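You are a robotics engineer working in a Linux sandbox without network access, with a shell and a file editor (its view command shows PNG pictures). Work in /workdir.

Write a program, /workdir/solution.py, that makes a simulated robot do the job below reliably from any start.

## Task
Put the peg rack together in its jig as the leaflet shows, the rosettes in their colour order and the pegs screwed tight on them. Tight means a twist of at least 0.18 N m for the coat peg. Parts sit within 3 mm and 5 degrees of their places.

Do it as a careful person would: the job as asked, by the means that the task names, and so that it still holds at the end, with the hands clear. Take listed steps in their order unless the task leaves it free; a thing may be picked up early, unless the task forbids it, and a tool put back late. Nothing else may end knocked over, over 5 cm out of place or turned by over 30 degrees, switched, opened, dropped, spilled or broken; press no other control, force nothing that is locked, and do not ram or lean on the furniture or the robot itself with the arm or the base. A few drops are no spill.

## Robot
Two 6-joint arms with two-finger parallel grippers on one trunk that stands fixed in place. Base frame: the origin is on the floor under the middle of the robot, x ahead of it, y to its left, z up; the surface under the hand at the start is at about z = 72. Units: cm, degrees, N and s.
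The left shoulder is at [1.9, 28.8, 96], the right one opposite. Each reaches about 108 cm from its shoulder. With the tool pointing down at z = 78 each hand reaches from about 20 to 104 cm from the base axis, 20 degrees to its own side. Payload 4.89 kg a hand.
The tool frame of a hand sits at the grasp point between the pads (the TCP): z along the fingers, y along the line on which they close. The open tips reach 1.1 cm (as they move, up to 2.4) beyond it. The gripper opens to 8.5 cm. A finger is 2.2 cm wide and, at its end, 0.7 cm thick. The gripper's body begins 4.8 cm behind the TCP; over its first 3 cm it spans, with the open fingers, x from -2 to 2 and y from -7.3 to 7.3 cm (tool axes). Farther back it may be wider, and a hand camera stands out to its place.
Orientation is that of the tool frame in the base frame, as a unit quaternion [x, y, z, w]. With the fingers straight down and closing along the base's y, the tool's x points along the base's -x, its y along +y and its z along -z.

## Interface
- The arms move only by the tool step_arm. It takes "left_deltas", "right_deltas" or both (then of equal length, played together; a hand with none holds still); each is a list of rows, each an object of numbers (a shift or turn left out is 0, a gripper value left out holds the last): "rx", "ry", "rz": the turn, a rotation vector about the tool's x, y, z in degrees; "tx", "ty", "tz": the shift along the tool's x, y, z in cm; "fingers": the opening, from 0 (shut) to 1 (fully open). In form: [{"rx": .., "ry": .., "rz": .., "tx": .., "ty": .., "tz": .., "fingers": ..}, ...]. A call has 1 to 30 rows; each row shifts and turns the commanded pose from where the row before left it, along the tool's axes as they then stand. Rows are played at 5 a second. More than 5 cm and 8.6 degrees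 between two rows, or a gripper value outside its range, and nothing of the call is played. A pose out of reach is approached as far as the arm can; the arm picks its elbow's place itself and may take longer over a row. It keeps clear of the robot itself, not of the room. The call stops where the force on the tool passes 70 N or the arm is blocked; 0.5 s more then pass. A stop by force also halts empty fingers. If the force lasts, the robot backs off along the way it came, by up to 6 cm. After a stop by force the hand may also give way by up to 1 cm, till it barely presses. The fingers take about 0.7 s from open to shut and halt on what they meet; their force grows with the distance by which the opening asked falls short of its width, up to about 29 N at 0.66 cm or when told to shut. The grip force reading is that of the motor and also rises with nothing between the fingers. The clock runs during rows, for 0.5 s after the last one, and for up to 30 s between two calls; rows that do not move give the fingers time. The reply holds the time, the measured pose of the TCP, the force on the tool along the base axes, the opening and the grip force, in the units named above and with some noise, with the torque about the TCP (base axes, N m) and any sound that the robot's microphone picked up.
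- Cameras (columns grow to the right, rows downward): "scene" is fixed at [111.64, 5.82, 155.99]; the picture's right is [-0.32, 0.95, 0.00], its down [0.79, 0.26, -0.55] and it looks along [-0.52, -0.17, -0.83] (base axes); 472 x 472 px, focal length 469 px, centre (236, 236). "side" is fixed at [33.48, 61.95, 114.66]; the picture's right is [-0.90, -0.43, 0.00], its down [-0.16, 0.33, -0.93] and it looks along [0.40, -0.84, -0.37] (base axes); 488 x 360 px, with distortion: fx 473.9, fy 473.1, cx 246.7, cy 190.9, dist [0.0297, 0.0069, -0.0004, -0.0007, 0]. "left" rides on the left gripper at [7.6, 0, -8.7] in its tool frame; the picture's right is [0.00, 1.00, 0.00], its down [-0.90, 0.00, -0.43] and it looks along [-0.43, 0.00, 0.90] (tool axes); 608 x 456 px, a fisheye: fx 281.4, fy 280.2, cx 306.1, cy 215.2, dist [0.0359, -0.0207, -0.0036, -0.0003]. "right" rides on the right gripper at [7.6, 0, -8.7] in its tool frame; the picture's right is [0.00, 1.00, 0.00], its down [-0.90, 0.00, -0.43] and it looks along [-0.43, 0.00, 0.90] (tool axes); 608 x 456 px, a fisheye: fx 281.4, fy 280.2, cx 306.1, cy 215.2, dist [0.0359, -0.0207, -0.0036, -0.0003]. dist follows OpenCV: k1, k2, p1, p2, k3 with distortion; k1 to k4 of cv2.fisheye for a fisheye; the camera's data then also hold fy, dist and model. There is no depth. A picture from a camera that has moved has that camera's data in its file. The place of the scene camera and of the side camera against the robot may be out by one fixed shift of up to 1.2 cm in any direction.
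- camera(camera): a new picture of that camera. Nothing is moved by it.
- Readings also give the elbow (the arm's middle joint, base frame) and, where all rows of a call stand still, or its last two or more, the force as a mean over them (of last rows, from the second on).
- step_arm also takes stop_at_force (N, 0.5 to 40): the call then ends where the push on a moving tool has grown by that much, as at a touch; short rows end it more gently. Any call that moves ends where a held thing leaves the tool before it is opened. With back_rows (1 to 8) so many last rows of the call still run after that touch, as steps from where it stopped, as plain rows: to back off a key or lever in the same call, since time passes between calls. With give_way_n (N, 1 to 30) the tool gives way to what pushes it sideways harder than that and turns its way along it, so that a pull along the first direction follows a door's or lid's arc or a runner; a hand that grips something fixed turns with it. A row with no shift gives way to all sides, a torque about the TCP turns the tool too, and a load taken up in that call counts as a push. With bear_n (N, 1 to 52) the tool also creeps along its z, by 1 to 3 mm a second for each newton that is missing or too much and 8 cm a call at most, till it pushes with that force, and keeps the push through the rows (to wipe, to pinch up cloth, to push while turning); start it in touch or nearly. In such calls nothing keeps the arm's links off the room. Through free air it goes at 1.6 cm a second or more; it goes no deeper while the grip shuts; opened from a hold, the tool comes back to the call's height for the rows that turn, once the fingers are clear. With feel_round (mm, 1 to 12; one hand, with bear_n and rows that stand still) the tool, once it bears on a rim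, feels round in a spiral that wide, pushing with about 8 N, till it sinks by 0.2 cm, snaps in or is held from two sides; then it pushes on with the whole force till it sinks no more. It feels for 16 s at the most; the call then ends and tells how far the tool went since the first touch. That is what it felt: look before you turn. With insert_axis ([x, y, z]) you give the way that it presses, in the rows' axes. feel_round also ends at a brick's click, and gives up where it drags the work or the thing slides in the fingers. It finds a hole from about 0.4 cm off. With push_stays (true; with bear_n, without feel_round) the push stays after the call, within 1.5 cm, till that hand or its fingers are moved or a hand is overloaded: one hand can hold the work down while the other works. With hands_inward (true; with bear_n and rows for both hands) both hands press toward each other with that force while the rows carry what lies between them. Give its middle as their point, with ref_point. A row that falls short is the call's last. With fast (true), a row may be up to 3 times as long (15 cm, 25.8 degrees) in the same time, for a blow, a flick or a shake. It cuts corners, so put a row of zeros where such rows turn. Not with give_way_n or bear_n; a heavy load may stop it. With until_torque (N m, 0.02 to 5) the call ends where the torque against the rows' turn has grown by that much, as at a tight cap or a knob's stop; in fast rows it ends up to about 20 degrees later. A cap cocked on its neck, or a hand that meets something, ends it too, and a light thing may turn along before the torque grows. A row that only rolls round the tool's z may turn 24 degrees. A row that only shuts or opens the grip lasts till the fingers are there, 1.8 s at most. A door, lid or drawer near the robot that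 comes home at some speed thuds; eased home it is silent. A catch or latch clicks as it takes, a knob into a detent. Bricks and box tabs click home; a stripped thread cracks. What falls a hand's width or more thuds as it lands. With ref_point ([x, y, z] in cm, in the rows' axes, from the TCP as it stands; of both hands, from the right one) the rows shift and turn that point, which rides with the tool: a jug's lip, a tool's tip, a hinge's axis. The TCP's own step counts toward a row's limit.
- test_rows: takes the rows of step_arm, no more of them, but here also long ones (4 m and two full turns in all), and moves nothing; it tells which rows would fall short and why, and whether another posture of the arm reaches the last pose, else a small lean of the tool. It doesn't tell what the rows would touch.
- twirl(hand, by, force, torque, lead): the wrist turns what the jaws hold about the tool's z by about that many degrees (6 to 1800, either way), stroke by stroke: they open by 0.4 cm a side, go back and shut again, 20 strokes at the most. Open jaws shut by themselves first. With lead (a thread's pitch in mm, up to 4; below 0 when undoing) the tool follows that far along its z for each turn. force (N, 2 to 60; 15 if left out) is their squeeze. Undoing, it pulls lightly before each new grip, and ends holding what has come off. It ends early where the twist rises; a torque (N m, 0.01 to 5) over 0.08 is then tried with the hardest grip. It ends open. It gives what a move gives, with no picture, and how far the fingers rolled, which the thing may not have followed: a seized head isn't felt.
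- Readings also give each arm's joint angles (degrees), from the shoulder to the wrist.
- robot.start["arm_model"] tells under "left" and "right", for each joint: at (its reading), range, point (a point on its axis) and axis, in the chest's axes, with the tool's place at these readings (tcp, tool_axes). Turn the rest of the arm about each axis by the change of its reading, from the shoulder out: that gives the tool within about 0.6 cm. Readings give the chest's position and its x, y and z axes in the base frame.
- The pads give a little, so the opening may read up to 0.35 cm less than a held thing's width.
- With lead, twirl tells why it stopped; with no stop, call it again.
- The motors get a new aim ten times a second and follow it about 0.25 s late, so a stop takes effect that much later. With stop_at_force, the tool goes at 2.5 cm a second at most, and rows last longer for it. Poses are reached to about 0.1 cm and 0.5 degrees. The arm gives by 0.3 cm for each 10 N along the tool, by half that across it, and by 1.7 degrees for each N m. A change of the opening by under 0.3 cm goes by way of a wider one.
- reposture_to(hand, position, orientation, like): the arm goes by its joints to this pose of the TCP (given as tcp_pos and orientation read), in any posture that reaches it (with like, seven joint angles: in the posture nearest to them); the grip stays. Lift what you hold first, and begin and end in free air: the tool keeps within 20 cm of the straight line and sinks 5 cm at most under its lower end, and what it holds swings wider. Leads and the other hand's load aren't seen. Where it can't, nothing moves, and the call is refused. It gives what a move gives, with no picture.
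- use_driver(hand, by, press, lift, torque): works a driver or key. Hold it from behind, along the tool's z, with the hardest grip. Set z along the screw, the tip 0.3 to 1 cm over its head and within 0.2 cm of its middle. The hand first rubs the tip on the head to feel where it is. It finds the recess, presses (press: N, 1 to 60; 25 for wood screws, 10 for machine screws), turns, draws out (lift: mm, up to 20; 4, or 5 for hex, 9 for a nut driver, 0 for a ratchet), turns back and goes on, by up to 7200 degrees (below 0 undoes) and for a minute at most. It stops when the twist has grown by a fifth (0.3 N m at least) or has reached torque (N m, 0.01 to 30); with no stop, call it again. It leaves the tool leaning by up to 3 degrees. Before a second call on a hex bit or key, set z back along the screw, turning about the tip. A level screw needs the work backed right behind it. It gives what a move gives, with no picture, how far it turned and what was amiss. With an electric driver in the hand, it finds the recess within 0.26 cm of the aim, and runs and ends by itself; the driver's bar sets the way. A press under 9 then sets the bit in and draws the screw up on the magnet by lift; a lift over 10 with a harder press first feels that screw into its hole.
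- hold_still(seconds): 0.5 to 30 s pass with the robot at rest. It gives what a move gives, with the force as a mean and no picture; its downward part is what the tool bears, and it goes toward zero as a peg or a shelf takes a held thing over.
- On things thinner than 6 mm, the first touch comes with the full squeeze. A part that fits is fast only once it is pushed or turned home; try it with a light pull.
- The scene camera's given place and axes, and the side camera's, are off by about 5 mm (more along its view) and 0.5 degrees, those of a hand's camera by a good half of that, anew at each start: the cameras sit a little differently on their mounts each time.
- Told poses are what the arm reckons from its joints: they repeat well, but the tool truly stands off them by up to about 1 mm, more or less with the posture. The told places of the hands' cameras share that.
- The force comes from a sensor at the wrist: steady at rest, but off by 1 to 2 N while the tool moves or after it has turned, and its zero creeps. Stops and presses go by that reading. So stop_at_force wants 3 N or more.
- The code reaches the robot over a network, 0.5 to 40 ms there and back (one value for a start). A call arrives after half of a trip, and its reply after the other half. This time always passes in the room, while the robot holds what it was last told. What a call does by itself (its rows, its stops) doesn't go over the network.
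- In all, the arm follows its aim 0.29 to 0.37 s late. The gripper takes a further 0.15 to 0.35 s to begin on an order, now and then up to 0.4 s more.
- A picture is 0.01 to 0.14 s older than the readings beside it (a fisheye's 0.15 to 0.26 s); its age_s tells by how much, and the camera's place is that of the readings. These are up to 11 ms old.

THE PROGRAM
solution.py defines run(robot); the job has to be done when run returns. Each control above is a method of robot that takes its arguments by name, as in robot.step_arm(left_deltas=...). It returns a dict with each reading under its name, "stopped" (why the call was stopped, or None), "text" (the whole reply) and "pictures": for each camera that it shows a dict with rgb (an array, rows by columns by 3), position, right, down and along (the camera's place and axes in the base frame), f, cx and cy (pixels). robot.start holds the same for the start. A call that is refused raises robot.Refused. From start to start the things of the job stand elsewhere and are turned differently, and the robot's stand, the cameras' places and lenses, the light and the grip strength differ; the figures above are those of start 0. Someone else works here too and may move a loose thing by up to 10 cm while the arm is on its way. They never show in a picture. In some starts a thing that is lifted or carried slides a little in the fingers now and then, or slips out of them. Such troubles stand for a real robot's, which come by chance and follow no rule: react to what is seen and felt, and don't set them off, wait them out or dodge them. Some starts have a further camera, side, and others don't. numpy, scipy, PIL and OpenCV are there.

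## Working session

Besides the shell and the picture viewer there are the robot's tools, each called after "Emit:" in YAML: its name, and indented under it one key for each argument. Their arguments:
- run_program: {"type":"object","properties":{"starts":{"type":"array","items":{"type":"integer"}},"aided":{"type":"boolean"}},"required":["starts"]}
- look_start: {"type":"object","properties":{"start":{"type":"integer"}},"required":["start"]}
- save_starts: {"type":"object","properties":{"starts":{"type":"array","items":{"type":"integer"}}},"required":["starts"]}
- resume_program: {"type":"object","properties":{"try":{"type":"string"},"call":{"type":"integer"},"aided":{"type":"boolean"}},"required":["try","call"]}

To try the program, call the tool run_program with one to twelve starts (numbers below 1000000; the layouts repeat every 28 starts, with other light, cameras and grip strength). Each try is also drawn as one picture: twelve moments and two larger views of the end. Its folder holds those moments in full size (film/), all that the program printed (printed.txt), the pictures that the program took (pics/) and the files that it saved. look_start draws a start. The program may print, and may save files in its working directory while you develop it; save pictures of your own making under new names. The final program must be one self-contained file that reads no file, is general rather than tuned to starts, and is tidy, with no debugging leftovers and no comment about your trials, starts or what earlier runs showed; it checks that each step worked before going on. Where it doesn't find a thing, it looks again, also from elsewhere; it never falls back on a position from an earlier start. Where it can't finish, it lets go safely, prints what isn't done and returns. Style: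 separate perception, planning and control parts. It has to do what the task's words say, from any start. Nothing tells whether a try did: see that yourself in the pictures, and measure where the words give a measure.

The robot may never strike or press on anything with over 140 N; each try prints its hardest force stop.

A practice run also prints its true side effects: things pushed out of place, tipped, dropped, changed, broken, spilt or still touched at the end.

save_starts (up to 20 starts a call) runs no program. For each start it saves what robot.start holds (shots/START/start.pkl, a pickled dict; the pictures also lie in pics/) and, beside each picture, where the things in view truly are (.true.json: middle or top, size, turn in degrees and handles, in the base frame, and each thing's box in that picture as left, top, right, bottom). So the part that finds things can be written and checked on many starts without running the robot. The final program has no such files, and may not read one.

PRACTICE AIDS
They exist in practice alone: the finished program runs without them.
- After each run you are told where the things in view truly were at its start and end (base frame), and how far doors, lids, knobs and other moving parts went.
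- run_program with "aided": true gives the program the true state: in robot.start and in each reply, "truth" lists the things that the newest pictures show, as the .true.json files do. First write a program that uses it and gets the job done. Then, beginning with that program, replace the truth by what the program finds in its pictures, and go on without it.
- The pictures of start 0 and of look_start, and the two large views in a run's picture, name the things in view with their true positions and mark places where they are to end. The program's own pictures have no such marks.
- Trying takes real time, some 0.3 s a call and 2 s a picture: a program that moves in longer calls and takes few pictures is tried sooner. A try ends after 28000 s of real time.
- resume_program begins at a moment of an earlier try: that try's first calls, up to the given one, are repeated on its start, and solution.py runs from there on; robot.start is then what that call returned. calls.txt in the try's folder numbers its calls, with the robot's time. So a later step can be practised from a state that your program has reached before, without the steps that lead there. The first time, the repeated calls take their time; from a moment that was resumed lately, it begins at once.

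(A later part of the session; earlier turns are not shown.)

```bash
cd /workdir && ls && wc -l src/*.py
```

```text
base.py
build.sh
cam.py
dev.py
pics
runs
shots
solution.py
src
start0
t_cal.py
t_cal2.py
t_col.py
t_f.py
t_l.py
t_lf.py
t_o.py
t_o2.py
t_p.py
t_v.py
tmp
tools.py
  260 src/a_model.py
  186 src/b_view.py
  322 src/c_find.py
  255 src/d_plan.py
  191 src/e_control.py
  382 src/f_job.py
   37 src/z_dev.py
 1633 total
```

```bash
cd /workdir && cat src/a_model.py src/b_view.py
```

```text
"""Assembles the peg rack: rosettes, pegs, brackets and shelf, in the leaflet's order.

The file has five parts: geometry, perception, planning, control and the job itself.
Lengths are in cm, angles in degrees, and a pose is a 4 x 4 matrix in the base frame.
"""
import itertools
from dataclasses import dataclass, field
from functools import cached_property, lru_cache

import cv2
import numpy as np
from scipy.ndimage import gaussian_filter1d, uniform_filter1d
from scipy.spatial.transform import Rotation


class Trouble(Exception):
    """A step did not work out; the message says how."""


# ======================================================================================
# Geometry: poses, and the shapes of the kit, the jig and the hand
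# ======================================================================================

X, Y, Z = np.eye(3)


def shift(x=0.0, y=0.0, z=0.0):
    pose = np.eye(4)
    pose[:3, 3] = x, y, z
    return pose


def turn(axis, degrees=1.0):
    pose = np.eye(4)
    pose[:3, :3] = cv2.Rodrigues(np.asarray(axis, float) * np.radians(degrees))[0]
    return pose


def pose_of(position, axes):
    """The pose at this position whose x, y and z axes are given."""
    return shift(*position) @ turn(Rotation.from_matrix(np.transpose(axes)).as_rotvec(degrees=True))


def inverse(pose):
    return np.linalg.inv(pose)


def apply(pose, points):
    return np.asarray(points, float) @ pose[:3, :3].T + pose[:3, 3]


def attitude(pose):
    """The pose's turn without its shift."""
    return shift(*-pose[:3, 3]) @ pose


def turn_vector(pose):
    return Rotation.from_matrix(pose[:3, :3]).as_rotvec(degrees=True)


def nudge(six):
    """The pose that a shift and a turn vector make."""
    return shift(*six[:3]) @ turn(six[3:])


def unit(vectors):
    return vectors / (np.linalg.norm(vectors, axis=-1, keepdims=True) + 1e-12)


def distance(a, b):
    return float(np.linalg.norm(a[:3, 3] - b[:3, 3]))


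def angle_between(a, b):
    return float(np.degrees(np.arctan2(np.linalg.norm(np.cross(a, b)), np.dot(a, b))))


def swing(a, b):
    """The turn vector of the shortest turn from direction a to direction b."""
    return unit(np.cross(a, b)) * angle_between(a, b)


def tilt_of(pose):
    return angle_between(pose[:3, 2], Z)


def wrapped(degrees):
    return (degrees + 180.0) % 360.0 - 180.0


@dataclass
class Solid:
    """A box about the origin of `pose`, its upright edges rounded with radius `rounding`."""
    pose: np.ndarray
    half: np.ndarray
    rounding: float = 0.0

    def moved(self, pose):
        return Solid(pose @ self.pose, self.half, self.rounding)

    def local(self, points):
        return (points - self.pose[:3, 3]) @ self.pose[:3, :3]

    def gap(self, points):
        """How far the points lie outside; below zero inside."""
        over = np.abs(self.local(points)) - self.half
        flat = over[..., :2] + self.rounding
        side = (np.linalg.norm(np.maximum(flat, 0), axis=-1) + np.minimum(flat.max(-1), 0)
                - self.rounding)
        top = over[..., 2]
        return (np.hypot(np.maximum(side, 0), np.maximum(top, 0))
                + np.minimum(np.maximum(side, top), 0))

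    def hides(self, eye, points):
        """Whether the solid stands between the eye and each point."""
        start = self.local(eye)
        way = self.local(points) - start + 1e-9
        low, high = (-self.half - start) / way, (self.half - start) / way
        enters, leaves = np.minimum(low, high).max(-1), np.maximum(low, high).min(-1)
        short_of_point = (1 - enters) * np.linalg.norm(way, axis=-1)
        return (enters < leaves) & (leaves > 0) & (short_of_point > 0.3)

    def skin(self, spacing):
        """Points all over the surface."""
        ticks = [np.linspace(-h, h, int(np.ceil(2 * h / spacing)) + 1) for h in self.half]
        points = lattice(*ticks).reshape(-1, 3)
        points = points[(np.abs(points) > self.half - 1e-6).any(1)]
        inner = self.half[:2] - self.rounding
        core = np.clip(points[:, :2], -inner, inner)
        rest = points[:, :2] - core
        points[:, :2] = core + unit(rest) * np.minimum(np.hypot(*rest.T), self.rounding)[:, None]
        return apply(self.pose, points)


def lattice(*ticks):
    return np.stack(np.meshgrid(*ticks, indexing="ij"), -1).astype(float)


def box(x0, x1, y0, y1, z0, z1):
    low, high = np.array([x0, y0, z0]), np.array([x1, y1, z1])
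    return Solid(shift(*(low + high) / 2), np.abs(high - low) / 2)


def drum(radius, z0, z1, x=0.0, y=0.0):
    return Solid(shift(x, y, (z0 + z1) / 2), np.array([radius, radius, abs(z1 - z0) / 2]), radius)


def moved(solids, pose):
    return [solid.moved(pose) for solid in solids]


def turned(*profile):
    """The corners of a convex turned piece with these (height, radius) rings."""
    angles = np.linspace(0, 2 * np.pi, 32, endpoint=False)
    return np.array([(r * np.cos(a), r * np.sin(a), h) for h, r in profile for a in angles])


def corners(x0, x1, y0, y1, z0, z1):
    return lattice((x0, x1), (y0, y1), (z0, z1)).reshape(-1, 3)


def attitudes(axis, tilts, yaw_step):
    return [turn(Z, yaw) @ turn(axis, tilt) for tilt in tilts for yaw in range(0, 360, yaw_step)]


@dataclass(eq=False)
class Shape:
    """A kind of thing, standing upright on its origin."""
    name: str
    pieces: list  # convex sets of corners, which make its outline
    solids: list  # its bulk
    core: list = ()  # balls (x, y, z, radius) inside it
    attitudes: list = ()  # the ways in which it may be found standing or lying
    width: float = 0.0  # between the fingers
    round: bool = False

    @cached_property
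    def height(self):
        return max(piece[:, 2].max() for piece in self.pieces)

    @cached_property
    def skin(self):
        return np.concatenate([solid.skin(0.8) for solid in self.solids])

    @property
    def opening(self):
        """How far the fingers open to go round it."""
        return self.width + 1.8

    def middle(self, pose):
        return apply(pose, (0, 0, self.height / 2))


PLY, TAB = 0.45, 1.4  # half the thickness of the plywood, and the depth of its tabs
SHELF_BOXES = [(-PLY, PLY, -19.5, 19.5, TAB, 8.4), (-PLY, PLY, 6.4, 12.4, 0, TAB),
               (-PLY, PLY, -12.4, -6.4, 0, TAB)]
BRACKET_TAB = (-1.3, 1.3, -PLY, PLY, 0, TAB)
BRACKET_FACE = ((-2.4, TAB), (2.4, TAB), (2.4, 7.2), (1.15, 7.2), (-2.4, 2.85))
SHEET, SHEET_LEAN, SHEET_FOOT = (0, 0.3, -21, 21, 0, 29.7), 22, 0.73
SHEET_ROSETTES = np.array([(0, 8.05, 20.1), (0, 6.4, 19.7), (0, 4.2, 19.15), (0, 2.55, 18.7)])

ROSETTE = Shape(
    "rosette", [turned((0, 1.8), (0.8, 1.8))], [drum(1.8, 0, 0.8)],
    core=[(*point, 0.4) for point in turned((0.4, 1.25))[::4]],
    attitudes=[shift()] + attitudes(X, (20, 45, 80), 30), width=3.6, round=True)
PEG = Shape(
    "peg", [turned((0, 0.9), (3.4, 0.82)), turned((3.4, 0.82), (4.1, 1.4), (5.2, 1.4), (5.6, 1.2))],
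    [drum(0.9, 0, 3.7), drum(1.4, 3.7, 5.6)],
    core=[(0, 0, z, 0.85) for z in (0.85, 1.5, 2.2, 2.9, 3.6, 4.75)]
    + [(*point, 0.6) for point in turned((4.6, 0.8))[::4]],
    attitudes=[shift(), turn(X, 180)] + attitudes(X, (65, 83, 97, 115), 20), width=2.8, round=True)
BRACKET = Shape(
    "bracket", [corners(*BRACKET_TAB),
                np.array([(x, y, z) for x, z in BRACKET_FACE for y in (-PLY, PLY)])],
    [box(*BRACKET_TAB), box(-2.4, 2.4, -PLY, PLY, TAB, 3.8), box(-1.4, 2.4, -PLY, PLY, 3.8, 5.5),
     box(0.1, 2.4, -PLY, PLY, 5.5, 7.2)],
    core=[(x, 0, z, PLY) for z, xs in ((PLY, (-0.8, 0.8)), (2.4, (-1.9, -0.6, 0.7, 1.9)),
                                       (3.5, (-1.3, 0.3, 1.9)), (4.6, (-0.4, 0.8, 1.9)),
                                       (5.7, (0.6, 1.9)), (6.7, (1.7,))) for x in xs],
    attitudes=attitudes(X, (0, 60, 90, -60, -90), 15), width=2 * PLY)
SHELF = Shape("shelf", [corners(*b) for b in SHELF_BOXES], [box(*b) for b in SHELF_BOXES],
              width=2 * PLY)
LEAFLET = Shape("leaflet", [corners(*SHEET)], [box(0, 3, -21.3, 21.3, -0.8, 30)])

# The rack's frame lies in the middle of the back's upper face: x toward the shelf, z up.
TABLE_GUESS = 72.0
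TABLE_Z, PLATE_Z = -2.7, -1.8
BACK = (-6.0, 6.0, -20.0, 20.0)
PLATE = (-15.5, 11.5, -32.0, 32.0)
STUD_X, STUD_YS, STUD_TOP = -2.8, (13.5, 5.5, -5.5, -13.5), 1.8
BRACKET_X, BRACKET_YS = 1.25, (18.0, 0.0, -18.0)
SHELF_X = 4.2
BRACKET_GROOVE_X, SHELF_GROOVE_X = -12.0, 9.8
STAND_XS = (-11, -5, 1, 7)
JIG = ([box(-60, 60, -90, 90, TABLE_Z - 4, TABLE_Z), box(*PLATE, TABLE_Z, PLATE_Z),
        box(*BACK, PLATE_Z, 0), box(-3.8, 3.8, -21.3, 21.3, PLATE_Z, -0.6)]
       + [box(-7.3, 7.3, 14 * side, 20 * side, PLATE_Z, -0.6) for side in (1, -1)]
       + [box(x + 0.5 * side, x + 1.1 * side, -13, 13, PLATE_Z, -0.1)
          for x in (BRACKET_GROOVE_X, SHELF_GROOVE_X) for side in (1, -1)]
       + [drum(1.3, PLATE_Z, PLATE_Z + 1, x, 27) for x in STAND_XS])
PINS = ([drum(0.3, 0, STUD_TOP, STUD_X, y) for y in STUD_YS]
        + [drum(0.25, PLATE_Z, PLATE_Z + 1.1, x, -27) for x in STAND_XS])

DOWN = turn(Y, 180)
FULL_OPENING = 8.5


def tip_reach(opening):
    """How far the fingertips reach beyond the TCP."""
    return float(np.interp(opening, (0, 3.6, 5.0, 7.0, 8.5), (2.38, 2.3, 2.1, 1.65, 1.1)))


def hand_solids(opening):
    """The hand in the tool frame, in order: two fingers, their links, body, camera and wrist."""
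    pad, tip = opening / 2, tip_reach(opening)
    fingers = [box(-1.1, 1.1, s * pad, s * (pad + 0.8), tip - 3.9, tip) for s in (1, -1)]
    knuckles = [box(-2, 2, s * (pad + 0.1), s * (pad + 3.1), tip - 7, tip - 3.9) for s in (1, -1)]
    return fingers + knuckles + [box(-2, 2, -6.6, 6.6, -9, -4.8), drum(3.8, -14, -7.5),
                                 box(-5.5, -3, -2, 2, -12.5, -8.5), box(3, 9.8, -2.2, 2.2, -13, -8),
                                 drum(5, -29, -14)]


# ======================================================================================
# Perception: pictures, and fitting outlines to the edges in them
# ======================================================================================

def sample(image, pixels):
    """The image's values at these pixels, given as (..., 2)."""
    flat = np.clip(pixels, -9, 9999).astype(np.float32).reshape(-1, 2)
    padded = np.resize(flat, (-(-len(flat) // 1024), 1024, 2))
    values = cv2.remap(image, padded, None, cv2.INTER_LINEAR, borderMode=cv2.BORDER_REPLICATE)
    values = values.reshape(-1, *image.shape[2:])[:len(flat)]
    return values.reshape(*pixels.shape[:-1], *image.shape[2:])


def ramp(values, zero, one):
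    return np.clip((values - zero) / (one - zero), 0, 1)


def blur(image, width):
    return cv2.GaussianBlur(image, (0, 0), width)


class View:
    """A picture with its lens, its camera's pose, and the solids known to be in front of it."""

    def __init__(self, picture):
        self.lens = picture
        self.rgb = np.asarray(picture["rgb"], np.float32)
        self.pose = pose_of(picture["position"], [picture[k] for k in ("right", "down", "along")])
        self.blockers = []
        self.wood = np.zeros(3, np.float32)
        self._likeness = {}

    def project(self, points):
        x, y, z = np.moveaxis((points - self.pose[:3, 3]) @ self.pose[:3, :3], -1, 0)
        lens, aside = self.lens, np.hypot(x, y) + 1e-9
        angle = np.minimum(np.arctan2(aside, z), 1.4)
        if lens.get("model") == "fisheye":
            radius = angle * np.polyval([*lens["dist"][::-1], 1], angle ** 2)
        else:
            k1, k2 = lens.get("dist", (0, 0))[:2]
            radius = np.tan(angle) * np.polyval([k2, k1, 1], np.minimum(np.tan(angle), 1) ** 2)
        return np.stack([lens["cx"] + lens["f"] * x * radius / aside,
                         lens["cy"] + lens.get("fy", lens["f"]) * y * radius / aside], -1)

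    def shows(self, points, solids=()):
        """Whether each point is in the picture with nothing known in front of it."""
        eye, pixels = self.pose[:3, 3], self.project(points)
        seen = ((pixels > 4) & (pixels < np.array(self.rgb.shape[1::-1]) - 5)).all(-1)
        seen &= unit(points - eye) @ self.pose[:3, 2] > np.cos(1.03)
        for solid in (*self.blockers, *solids):
            seen[seen] = ~solid.hides(eye, points[seen])
        return seen

    @cached_property
    def tones(self):
        """Per pixel, as logarithms: brightness, redness and yellowness."""
        r, g, b = np.moveaxis(np.log(blur(self.rgb, 0.7) + 6), -1, 0)
        return np.dstack([(r + g) / 2, r - g, g - b - 1.05 * (r - g)])

    @cached_property
    def edges(self):
        """Per pixel, the products xx, xy and yy of the gradients, about one on a clear edge."""
        r, g, b = np.moveaxis(blur(self.rgb, 0.8) + 30, -1, 0)
        levels = np.dstack([(r + g) / 2, np.log(r / g), np.log(g / b)])
        gx, gy = (cv2.Scharr(levels, -1, *order, scale=1 / 32) for order in ((1, 0), (0, 1)))
        for gradient in (gx, gy):
            gradient[..., 0] /= blur(levels[..., 0], 4)
        products = np.dstack([(gx * gx).sum(2), (gx * gy).sum(2), (gy * gy).sum(2)])
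        strongest = blur(cv2.dilate(np.sqrt(products[..., 0] + products[..., 2]), np.ones((7, 7))), 1)
        return products / (strongest[..., None] + 0.015) ** 2

    def likeness(self, colour):
        """Per pixel, from 0 to 1, how well it has this colour, judged against the jig's wood."""
        if colour not in self._likeness:
            self._likeness[colour] = COLOURS[colour](*np.moveaxis(self.tones - self.wood, -1, 0))
        return self._likeness[colour]


COLOURS = {
    "wood": lambda light, red, yellow: ramp(yellow + red + 0.11 * light, -0.14, -0.07),
    "dark": lambda light, red, yellow: ramp(yellow + red + 0.11 * light, -0.07, -0.14),
    "paper": lambda light, red, yellow: ramp(light, -1.0, -0.5) * ramp(yellow + red, 0, -0.08),
    "peg": lambda light, red, yellow: (ramp(yellow + 0.33 * red + 0.04 * light, 0.025, 0.06)
                                       * ramp(yellow - 0.2 * red, 0.2, 0.12) * ramp(red, 0.5, 0.4)),
    "ply": lambda light, red, yellow: (ramp(yellow + 0.04 * light, 0.03, 0.07)
                                       * ramp(yellow - 0.7 * red, 0.3, 0.22)),
    "yellow": lambda light, red, yellow: ramp(yellow, 0.2, 0.35) * ramp(red, -0.3, -0.15),
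    "red": lambda light, red, yellow: ramp(red, 0.2, 0.4) * ramp(yellow, -0.2, -0.4),
    "green": lambda light, red, yellow: ramp(red, -0.2, -0.35) * ramp(yellow, 0.25, 0.45),
    "blue": lambda light, red, yellow: ramp(yellow + red, -0.25, -0.4) * ramp(red, -0.1, -0.2),
}

STEP = 0.5
OFFSETS = np.arange(-48, 48 + STEP, STEP)  # pixels across an outline at which edges are sought


def along_loop(loop, spacing):
    """Evenly spaced points round a closed line, and its direction at each."""
    steps = np.roll(loop, -1, 0) - loop
    lengths = np.linalg.norm(steps, axis=1)
    ends = np.cumsum(lengths)
    marks = np.arange(spacing / 2, ends[-1], spacing)
    side = np.searchsorted(ends, marks)
    tangents = unit(steps[side])
    return loop[side] + tangents * (marks - ends[side] + lengths[side])[:, None], tangents


def rim(rectangle, z, spacing):
    x0, x1, y0, y1 = rectangle
    return along_loop(np.array([(x0, y0, z), (x1, y0, z), (x1, y1, z), (x0, y1, z)]), spacing)


def outline(shape, pose, eye):
    """Points on the shape's outline as the eye sees it, anticlockwise, and its direction at each."""
    ahead = unit(pose[:3, 3] - eye)
    across = turn(swing(-Z, ahead))[:3, :2]

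    def flatten(points):
        return (points - eye) @ across / ((points - eye) @ ahead)[:, None]

    pieces = [apply(pose, piece) for piece in shape.pieces]
    loops = [p[cv2.convexHull(np.float32(1000 * flatten(p)), returnPoints=False)[:, 0]]
             for p in pieces]
    spacing = sum(np.linalg.norm(loop - np.roll(loop, 1, 0), axis=1).sum() for loop in loops) / 120
    found = []
    for loop in loops:
        points, tangents = along_loop(loop, spacing)
        beside = flatten(points + 0.06 * unit(np.cross(points - eye, tangents)))
        free = np.ones(len(points), bool)
        for other in (flatten(other) for other in loops if other is not loop):
            side, toward = np.roll(other, -1, 0) - other, beside[:, None] - other
            free &= (side[:, 0] * toward[..., 1] < side[:, 1] * toward[..., 0]).any(1)
        found.append(np.hstack([points, tangents])[free])
    return np.hsplit(np.concatenate(found), 2)


def probe(view, points, tangents, colour, motions):
    """Looks across an outline for the edge of something of this colour.

    Returns how many pixels each of the small motions shifts each point outward, and per point
    and offset the support for such an edge.
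    """
    pixels = view.project(points)
    tx, ty = unit(view.project(points + 0.02 * tangents) - pixels).T
    outward = np.stack([-ty, tx], -1)
    slopes = [((view.project(apply(m, points)) - pixels) * outward).sum(1) for m in motions]
    track = pixels[:, None] + OFFSETS[:, None] * outward[:, None]
    xx, xy, yy = sample(view.edges, track).T
    crossing = np.abs(xx * ty * ty - 2 * xy * tx * ty + yy * tx * tx)
    strength = np.maximum(np.sqrt(crossing) - np.sqrt(np.abs(xx + yy - crossing)), 0).T
    like = uniform_filter1d(sample(view.likeness(colour), track), 5)
    inside, outside = np.roll(like, 5, 1), np.roll(like, -5, 1)
    return np.stack(slopes, 1), strength * (0.15 + 0.85 * inside) * (1 - 0.4 * outside)


def best_match(slopes, support, weight):
    """The likeliest amounts of the motions, in standard deviations, and each point's support."""
    rows, count = np.arange(len(support)), slopes.shape[1]

    def read(table, amounts):
        at = np.clip((amounts @ slopes.T - OFFSETS[0]) / STEP, 0, len(OFFSETS) - 1.01)
        low = at.astype(int)
        return table[rows, low] * (low + 1 - at) + table[rows, low + 1] * (at - low)

    def best(table, amounts, keep):
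        merit = weight * read(table, amounts).sum(1) - 0.5 * (amounts ** 2).sum(1)
        return amounts[np.argsort(-merit)[:keep]]

    def widened(width, order=0):
        gain = np.hypot(1, width) / STEP ** order
        return gain * gaussian_filter1d(support, width / STEP, order=order, mode="constant")

    width = np.clip(np.median(np.linalg.norm(slopes, axis=1)) / 4, 1, 4)
    amounts = best(widened(width), np.random.default_rng(0).normal(size=(1000, count)), 10)
    amounts = np.vstack([amounts, np.zeros(count)])
    for width in np.geomspace(width, 0.7, 4):
        level, pull = widened(width), widened(width, 1)
        for _ in range(4):
            grip = weight * read(level, amounts) / (width ** 2 + 0.5)
            stiffness = (slopes.T * grip[:, None]) @ slopes + np.eye(count)
            force = weight * read(pull, amounts) @ slopes - amounts
            amounts = amounts + np.linalg.solve(stiffness, force[..., None])[..., 0]
    amounts = best(support, amounts, 1)
    return amounts[0], read(support, amounts)[0]
```

```bash
cd /workdir && cat src/c_find.py
```

```text
def fit_outline(shape, colour, pose, views, solids, spread, frame=None):
    """Moves the shape onto its edges; returns its pose and how well the pictures support it.

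    `spread` holds the likely shifts and turns along the axes of `frame`, which by default are
    the base's axes through the shape's middle. The support is None where too little is in view.
    """
    frame = shift(*shape.middle(pose)) if frame is None else frame
    freedoms = np.diag(spread)[np.nonzero(spread)]
    for steps in (freedoms, freedoms / 3):
        motions = [frame @ nudge(step / 100) @ inverse(frame) for step in steps]
        probes = []
        for view in views:
            points, tangents = outline(shape, pose, view.pose[:3, 3])
            seen = view.shows(points, solids)
            if seen.sum() >= 25:
                probes.append(probe(view, points[seen], tangents[seen], colour, motions))
        if not probes:
            return pose, None
        slopes, support = map(np.vstack, zip(*probes))
        amounts, found = best_match(100 * slopes, support, 1.0)
        pose = frame @ nudge(amounts @ steps) @ inverse(frame) @ pose
    return pose, float(found.sum() / (len(found) + 10 * len(probes)))


# ======================================================================================
# Perception: the jig, the parts and the leaflet
# ======================================================================================

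CLEARLY_SEEN = 0.3  # the least support at which a part counts as found


@dataclass(eq=False)
class Part:
    shape: Shape
    colour: str
    pose: np.ndarray = None  # None while its place is unknown
    fitted: bool = False
    last_seen: np.ndarray = None

    def __str__(self):
        return f"{self.colour} rosette" if self.shape is ROSETTE else self.shape.name

    @property
    def middle(self):
        return self.shape.middle(self.pose)

    def lose(self):
        self.last_seen, self.pose, self.fitted = self.middle, None, False


@lru_cache
def jig_heights():
    """A map of the jig's heights round the rack, in steps of a millimetre."""
    flat = lattice(np.arange(800), np.arange(800)) / 10 - 40
    return np.max([np.where((np.abs(flat - solid.pose[:2, 3]) < solid.half[:2]).all(-1),
                            solid.pose[2, 3] + solid.half[2], TABLE_Z) for solid in JIG], 0)


@dataclass
class Bench:
    """What is known about the things on the table."""
    rack: np.ndarray
    parts: list = field(default_factory=list)

    def things(self, but=()):
        """The solids of all the parts whose places are known."""
        return [solid for part in self.parts if part.pose is not None and part not in but
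                for solid in moved(part.shape.solids, part.pose)]

    def solids(self, but=()):
        return moved(JIG + PINS, self.rack) + self.things(but)

    def loose(self):
        return [part for part in self.parts if not part.fitted and part.shape is not LEAFLET]

    def ground(self, points):
        """The height of the table, jig or back under each point."""
        flat = apply(inverse(self.rack), points)[..., :2]
        index = np.clip(np.rint((flat + 40) * 10).astype(int), 0, 799)
        return jig_heights()[index[..., 0], index[..., 1]] + self.rack[2, 3]

    def wood_tone(self, view):
        """How the jig's plate looks where it is well lit, or None if too little of it shows."""
        spots = apply(self.rack, lattice(np.arange(-14.5, 11), np.arange(-31, 32), [PLATE_Z]))
        spots = spots[view.shows(spots, self.solids())]
        if len(spots) < 30:
            return None
        tones = sample(view.tones, view.project(spots))
        return np.median(tones[tones[:, 0] >= np.median(tones[:, 0])], 0)


def find_jig(views):
    """The rack's rough pose: a bright plate with the dark back on it, on a dark table."""
    def covered(rectangle, cells, margin=0.0):
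        low, high = np.reshape(rectangle, (2, 2)).T
        return ((cells[..., :2] > low - margin) & (cells[..., :2] < high + margin)).all(-1)

    cells = lattice(np.arange(-18.25, 10, 0.5), np.arange(-36.25, 36.5, 0.5), [0])[:, :, 0]
    pattern = np.float32(covered(PLATE, cells) & ~covered(BACK, cells))
    area = lattice(np.arange(-60, 60, 0.5), np.arange(-80, 80, 0.5), [PLATE_Z / 2])[:, :, 0]
    matches = []
    for yaw in range(-60, 61, 3):
        frame = shift(70, 0, TABLE_GUESS - TABLE_Z) @ turn(Z, yaw)
        points = apply(frame, area)
        seen = np.array([view.shows(points) for view in views])
        light = np.array([sample(view.rgb[..., 0] - view.rgb[..., 2] / 2, view.project(points))
                          for view in views])
        plan = np.float32(np.sqrt(np.abs((light * seen).sum(0) / (seen.sum(0) + 0.01))))
        _, score, _, (column, row) = cv2.minMaxLoc(
            cv2.matchTemplate(plan, pattern, cv2.TM_CCOEFF_NORMED))
        matches.append((score, frame @ shift(*(area[row, column] - cells[0, 0])[:2])))
    score, rack = max(matches, key=lambda match: match[0])
    note("jig", score, rack[:3, 3], turn_vector(rack))
    return rack if score > 0.55 else None


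def fit_jig(views, bench, camera_spread, rack_spread):
    """Fits the edges of the back and the plate in one camera's views, which it corrects.

    Returns the correction of the camera on its mount, the rack's pose, and the edges' support.
    """
    mount, solids = shift(), bench.solids()
    faces = [[bench.rack, BACK, 0.0, "dark"], [bench.rack, PLATE, PLATE_Z, "wood"]]
    play = (0.08, 0.08, 0, 0, 0, 0.15)  # of the back in the jig
    for scale in (1.0, 0.4, 0.25):
        spread = scale * np.array([camera_spread, rack_spread, play])
        steps = np.diag(spread.ravel())[spread.ravel() > 0].reshape(-1, 3, 6)
        probes = []
        for view, (loose, (pose, rectangle, z, colour)) in itertools.product(views, enumerate(faces)):
            points, tangents = rim(rectangle, z, 0.8)
            points, tangents = apply(pose, points), tangents @ pose[:3, :3].T
            seen = view.shows(points, solids) & (np.linalg.norm(points - view.pose[:3, 3], axis=1) < 45)
            if seen.any():
                motions = [view.pose @ inverse(view.pose @ nudge(camera)) @ pose
                           @ nudge(rack + loose * slack) @ inverse(pose)
                           for camera, rack, slack in steps / 100]
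                slopes, support = probe(view, points[seen], tangents[seen], colour, motions)
                glare = np.tile(0.3 * np.eye(2)[loose], (len(slopes), 1))  # bright sides look wider
                probes.append((np.hstack([100 * slopes, glare]), support))
        if not probes:
            return mount, bench.rack, 0.0
        amounts, found = best_match(*map(np.vstack, zip(*probes)), 1.0)
        camera, rack, slack = np.tensordot(amounts[:-2], steps, 1)
        mount = mount @ nudge(camera)
        for view in views:
            view.pose = view.pose @ nudge(camera)
        for loose, face in enumerate(faces):
            face[0] = face[0] @ nudge(rack + loose * slack)
    return mount, faces[0][0], float(found.mean())


CELL = 0.5
ROOM = lattice(np.arange(-23, 31, CELL), np.arange(-56, 52, CELL), np.arange(TABLE_Z + 0.3, 8, CELL))


def coloured_cells(colour, views, bench, area):
    """Per cell of the room over the table, how well the views agree that it has this colour."""
    within = area.gap(apply(bench.rack, ROOM)) < 0
    points = apply(bench.rack, ROOM[within])
    like = np.array([sample(view.likeness(colour), view.project(points)) for view in views])
    likely = np.flatnonzero(like.sum(0) > 1.2)
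    solids = bench.solids()
    seen = np.array([view.shows(points[likely], solids) for view in views])
    hits = (seen * like[:, likely]).sum(0)
    cells = np.zeros(within.shape, np.float32)
    cells.flat[np.flatnonzero(within)[likely]] = (ramp(hits, 1.0, 1.6) * hits
                                                  / (3 * seen.sum(0) - 2 * hits + 0.3))
    return cells


def likely_poses(shape, cells, bench):
    """Resting poses in which the shape fills coloured cells and little else, the best first."""
    def filling(points):
        index = np.rint((apply(inverse(bench.rack), points) - ROOM[0, 0, 0]) / CELL).astype(int)
        return cells[tuple(np.moveaxis(np.clip(index, 0, np.array(cells.shape) - 1), -1, 0))].mean(1)

    spots = apply(bench.rack, ROOM[:, :, 0][cv2.dilate(cells.max(2), None) > 0.4]) * (1, 1, 0)
    centres, radii = np.array(shape.core)[:, :3], np.array(shape.core)[:, 3]
    guesses = []
    for rank, posture in enumerate(shape.attitudes if len(spots) else ()):
        pose = attitude(bench.rack) @ posture @ shift(*-centres.mean(0))
        inner = apply(pose, centres)
        outer = np.concatenate([inner + (radii[:, None] + 1.0) * way for way in (X, Y, -X, -Y)])
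        outer = outer[np.min([s.moved(pose).gap(outer) for s in shape.solids], 0) > 0.6][::2]
        rest = spots + Z * (bench.ground(spots[:, None] + inner) + radii - inner[:, 2]).max(1)[:, None]
        rest = np.vstack([rest, rest + Z])  # on the jig itself, or on top of another part
        merit = filling(rest[:, None] + inner) - 0.7 * filling(rest[:, None] + outer)
        merit[:len(spots)] += 0.2 if tilt_of(posture) < 1 else 0.08
        guesses += [(merit[i], rank, shift(*rest[i]) @ pose) for i in np.flatnonzero(merit > 0.25)]
    kept = []
    for _, rank, pose in sorted(guesses, key=lambda guess: -guess[0])[:3000]:
        near = [r for r, p in kept if np.linalg.norm(shape.middle(p) - shape.middle(pose)) < 2.5]
        if len(near) < 3 and rank not in near and len(kept) < 30:
            kept.append((rank, pose))
    return [pose for _, pose in kept]


def upright(pose):
    return shift(*pose[:3, 3]) @ turn(swing(pose[:3, 2], Z)) @ attitude(pose)


def refit(part, pose, views, bench, doubt=0.35):
    """Fits a resting part near this pose. One that stands can only slide on what it stands on."""
    spin = 0 if part.shape.round else 0.5 if part.shape is SHELF else 3
    standing = (doubt, doubt, 0, 0, 0, spin)
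    spread = standing if tilt_of(pose) < 0.01 else (doubt, doubt, 0.1, 3, 3, 8)
    return fit_outline(part.shape, part.colour, pose, views, bench.solids(but=[part]), spread)


def is_gone(part, view, bench):
    """Whether the view plainly shows the part's last place, and no such part in it."""
    if np.linalg.norm(view.pose[:3, 3] - part.middle) > 36:
        return False
    points, _ = outline(part.shape, part.pose, view.pose[:3, 3])
    if view.shows(points, bench.solids(but=[part])).mean() < 0.6:
        return False
    support = refit(part, part.pose, [view], bench, 0.15)[1]
    note("gone?", part, support, apply(inverse(bench.rack), part.middle), quiet=support is None or support > 0.22)
    return support is not None and support < 0.13


def settle(part, guess, views, bench):
    """Fits a part freely near a guess; where it may as well stand upright, it is taken to."""
    shape = part.shape
    views = sorted(views, key=lambda view: distance(view.pose, guess))[:6]
    pose, support = fit_outline(shape, part.colour, guess, views, bench.solids(but=[part]),
                                (0.35, 0.35, 0.3, 7, 7, 7))
    if support is None:
        return pose, 0.0
    if shape is ROSETTE and tilt_of(pose) > 90:
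        pose = pose @ shift(z=shape.height) @ turn(X, 180)
    height = pose[2, 3] - bench.ground(pose[:3, 3])
    if tilt_of(pose) < 15 and abs(height) < 0.5:
        standing, as_standing = refit(part, shift(z=-height) @ upright(pose), views, bench, 0.25)
        if (as_standing or 0) > 0.88 * support:
            return standing, max(as_standing, support) + 0.02
    return pose, support


def fit_held(part, tool, views, bench):
    """The pose of a part between the pads, where it can slide and swing, and its support."""
    best, pads = (part.pose, 0.0), tool @ shift(z=1.2)
    for slide, swings in ((0.08, 0.8), (0.4, 5), (0.9, 18)):
        spread = (slide, 0.04, slide, 0.5, swings / (3 if part.shape is SHELF else 1), 0.4)
        pose, support = fit_outline(part.shape, part.colour, part.pose, views,
                                    bench.solids(but=[part]), spread, pads)
        note("held", part, support, six(inverse(pads) @ pose @ inverse(part.pose) @ pads), quiet=(support or 0) <= 1.08 * best[1])
        if (support or 0) > 1.08 * best[1]:
            best = (pose, support)
    return best


def find_parts(missing, views, bench, area):
    """Gives the missing parts, all of one kind, the poses at which the views show such parts."""
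    kind = missing[0]
    guesses = likely_poses(kind.shape, coloured_cells(kind.colour, views, bench, area), bench)
    fits = [settle(kind, guess, views, bench) for guess in guesses]
    waiting = list(missing)
    for pose, support in sorted(fits, key=lambda fit: -fit[1]):
        core = apply(pose, np.array(kind.shape.core)[:, :3])
        free = min(solid.gap(core).min() for solid in moved(JIG, bench.rack) + bench.things()) > 0
        note("find", kind, support, apply(inverse(bench.rack), kind.shape.middle(pose)), tilt_of(pose), quiet=not free or support < 0.22)
        if waiting and free and support > CLEARLY_SEEN:
            waiting.pop().pose = pose


def find_shelf(shelf, views, bench):
    """Gives the shelf its pose, if the views show it standing somewhere along its groove."""
    fits = [refit(shelf, bench.rack @ shift(SHELF_GROOVE_X, y, PLATE_Z), views, bench)
            for y in (0, -1, 1)]
    pose, support = max(fits, key=lambda fit: fit[1] or 0)
    note("find shelf", support, six(inverse(bench.rack) @ pose))
    if (support or 0) > CLEARLY_SEEN:
        shelf.pose = pose


def find_leaflet(views, bench):
    """The pose of the white sheet that leans behind the jig, or None."""
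    def border(margin):
        across = np.linspace(SHEET[2] + 2, SHEET[3] - 2, 9)
        return ([(0, y, margin) for y in across]
                + [(0, y, z) for y in (SHEET[2] + margin, SHEET[3] - margin) for z in range(2, 20, 3)])

    places = apply(bench.rack, lattice(range(12, 30), range(-22, 26), [TABLE_Z + SHEET_FOOT]))
    places = places.reshape(-1, 3)
    solids = [s for part in bench.parts if part.shape is SHELF and part.pose is not None
              for s in moved(SHELF.solids, part.pose)]
    guesses = []
    for yaw in range(-20, 21, 5):
        pose = attitude(bench.rack) @ turn(Z, yaw) @ turn(Y, SHEET_LEAN)
        points = places[:, None, None] + apply(pose, [border(1.0), border(-1.0)])
        seen = np.array([view.shows(points, solids) for view in views])
        white = np.array([sample(view.likeness("paper"), view.project(points)) for view in views])
        inside, outside = ((seen * white).sum((0, 3)) / (seen.sum((0, 3)) + 5)).T
        best = np.argmax(inside - outside)
        guesses.append(((inside - outside)[best], shift(*places[best]) @ pose))
    pose = max(guesses, key=lambda guess: guess[0])[1]
    pose, support = fit_outline(LEAFLET, "paper", pose, views, bench.solids(), (0.7, 0.7, 0, 0, 0, 3))
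    note("leaflet", support, six(inverse(bench.rack) @ pose))
    return pose if (support or 0) > CLEARLY_SEEN else None


HUES = {"red": 8, "yellow": 75, "green": 138, "blue": -125}


def read_colour_order(view, leaflet):
    """The rosettes' colours in the leaflet's second step, from left to right, or None."""
    shifts = lattice([0], np.arange(-1, 1.01, 0.1), np.arange(-1, 1.01, 0.1)).reshape(-1, 1, 1, 3)
    spot = lattice([0], (-0.2, 0, 0.2), (-0.1, 0.1)).reshape(-1, 3)
    points = apply(leaflet, shifts + SHEET_ROSETTES[:, None] + spot)
    paper = sample(view.tones, view.project(apply(leaflet, SHEET_ROSETTES - 3.5 * Z))).mean(0)
    _, red, yellow = (sample(view.tones, view.project(points)).mean(2) - paper).T
    tint = red + 1j * (yellow + 1.05 * red)
    match = {colour: np.abs(tint) * ramp(np.abs(wrapped(np.angle(tint, deg=True) - hue)), 35, 15)
             for colour, hue in HUES.items()}
    ranked = sorted((np.min([match[colour][i] for i, colour in enumerate(order)], 0).max(), order)
                    for order in itertools.permutations(HUES))
    (second, _), (first, order) = ranked[-2:]
    note("order", float(first), float(second), order)
    return order if first > max(0.1, 1.5 * second) else None
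```

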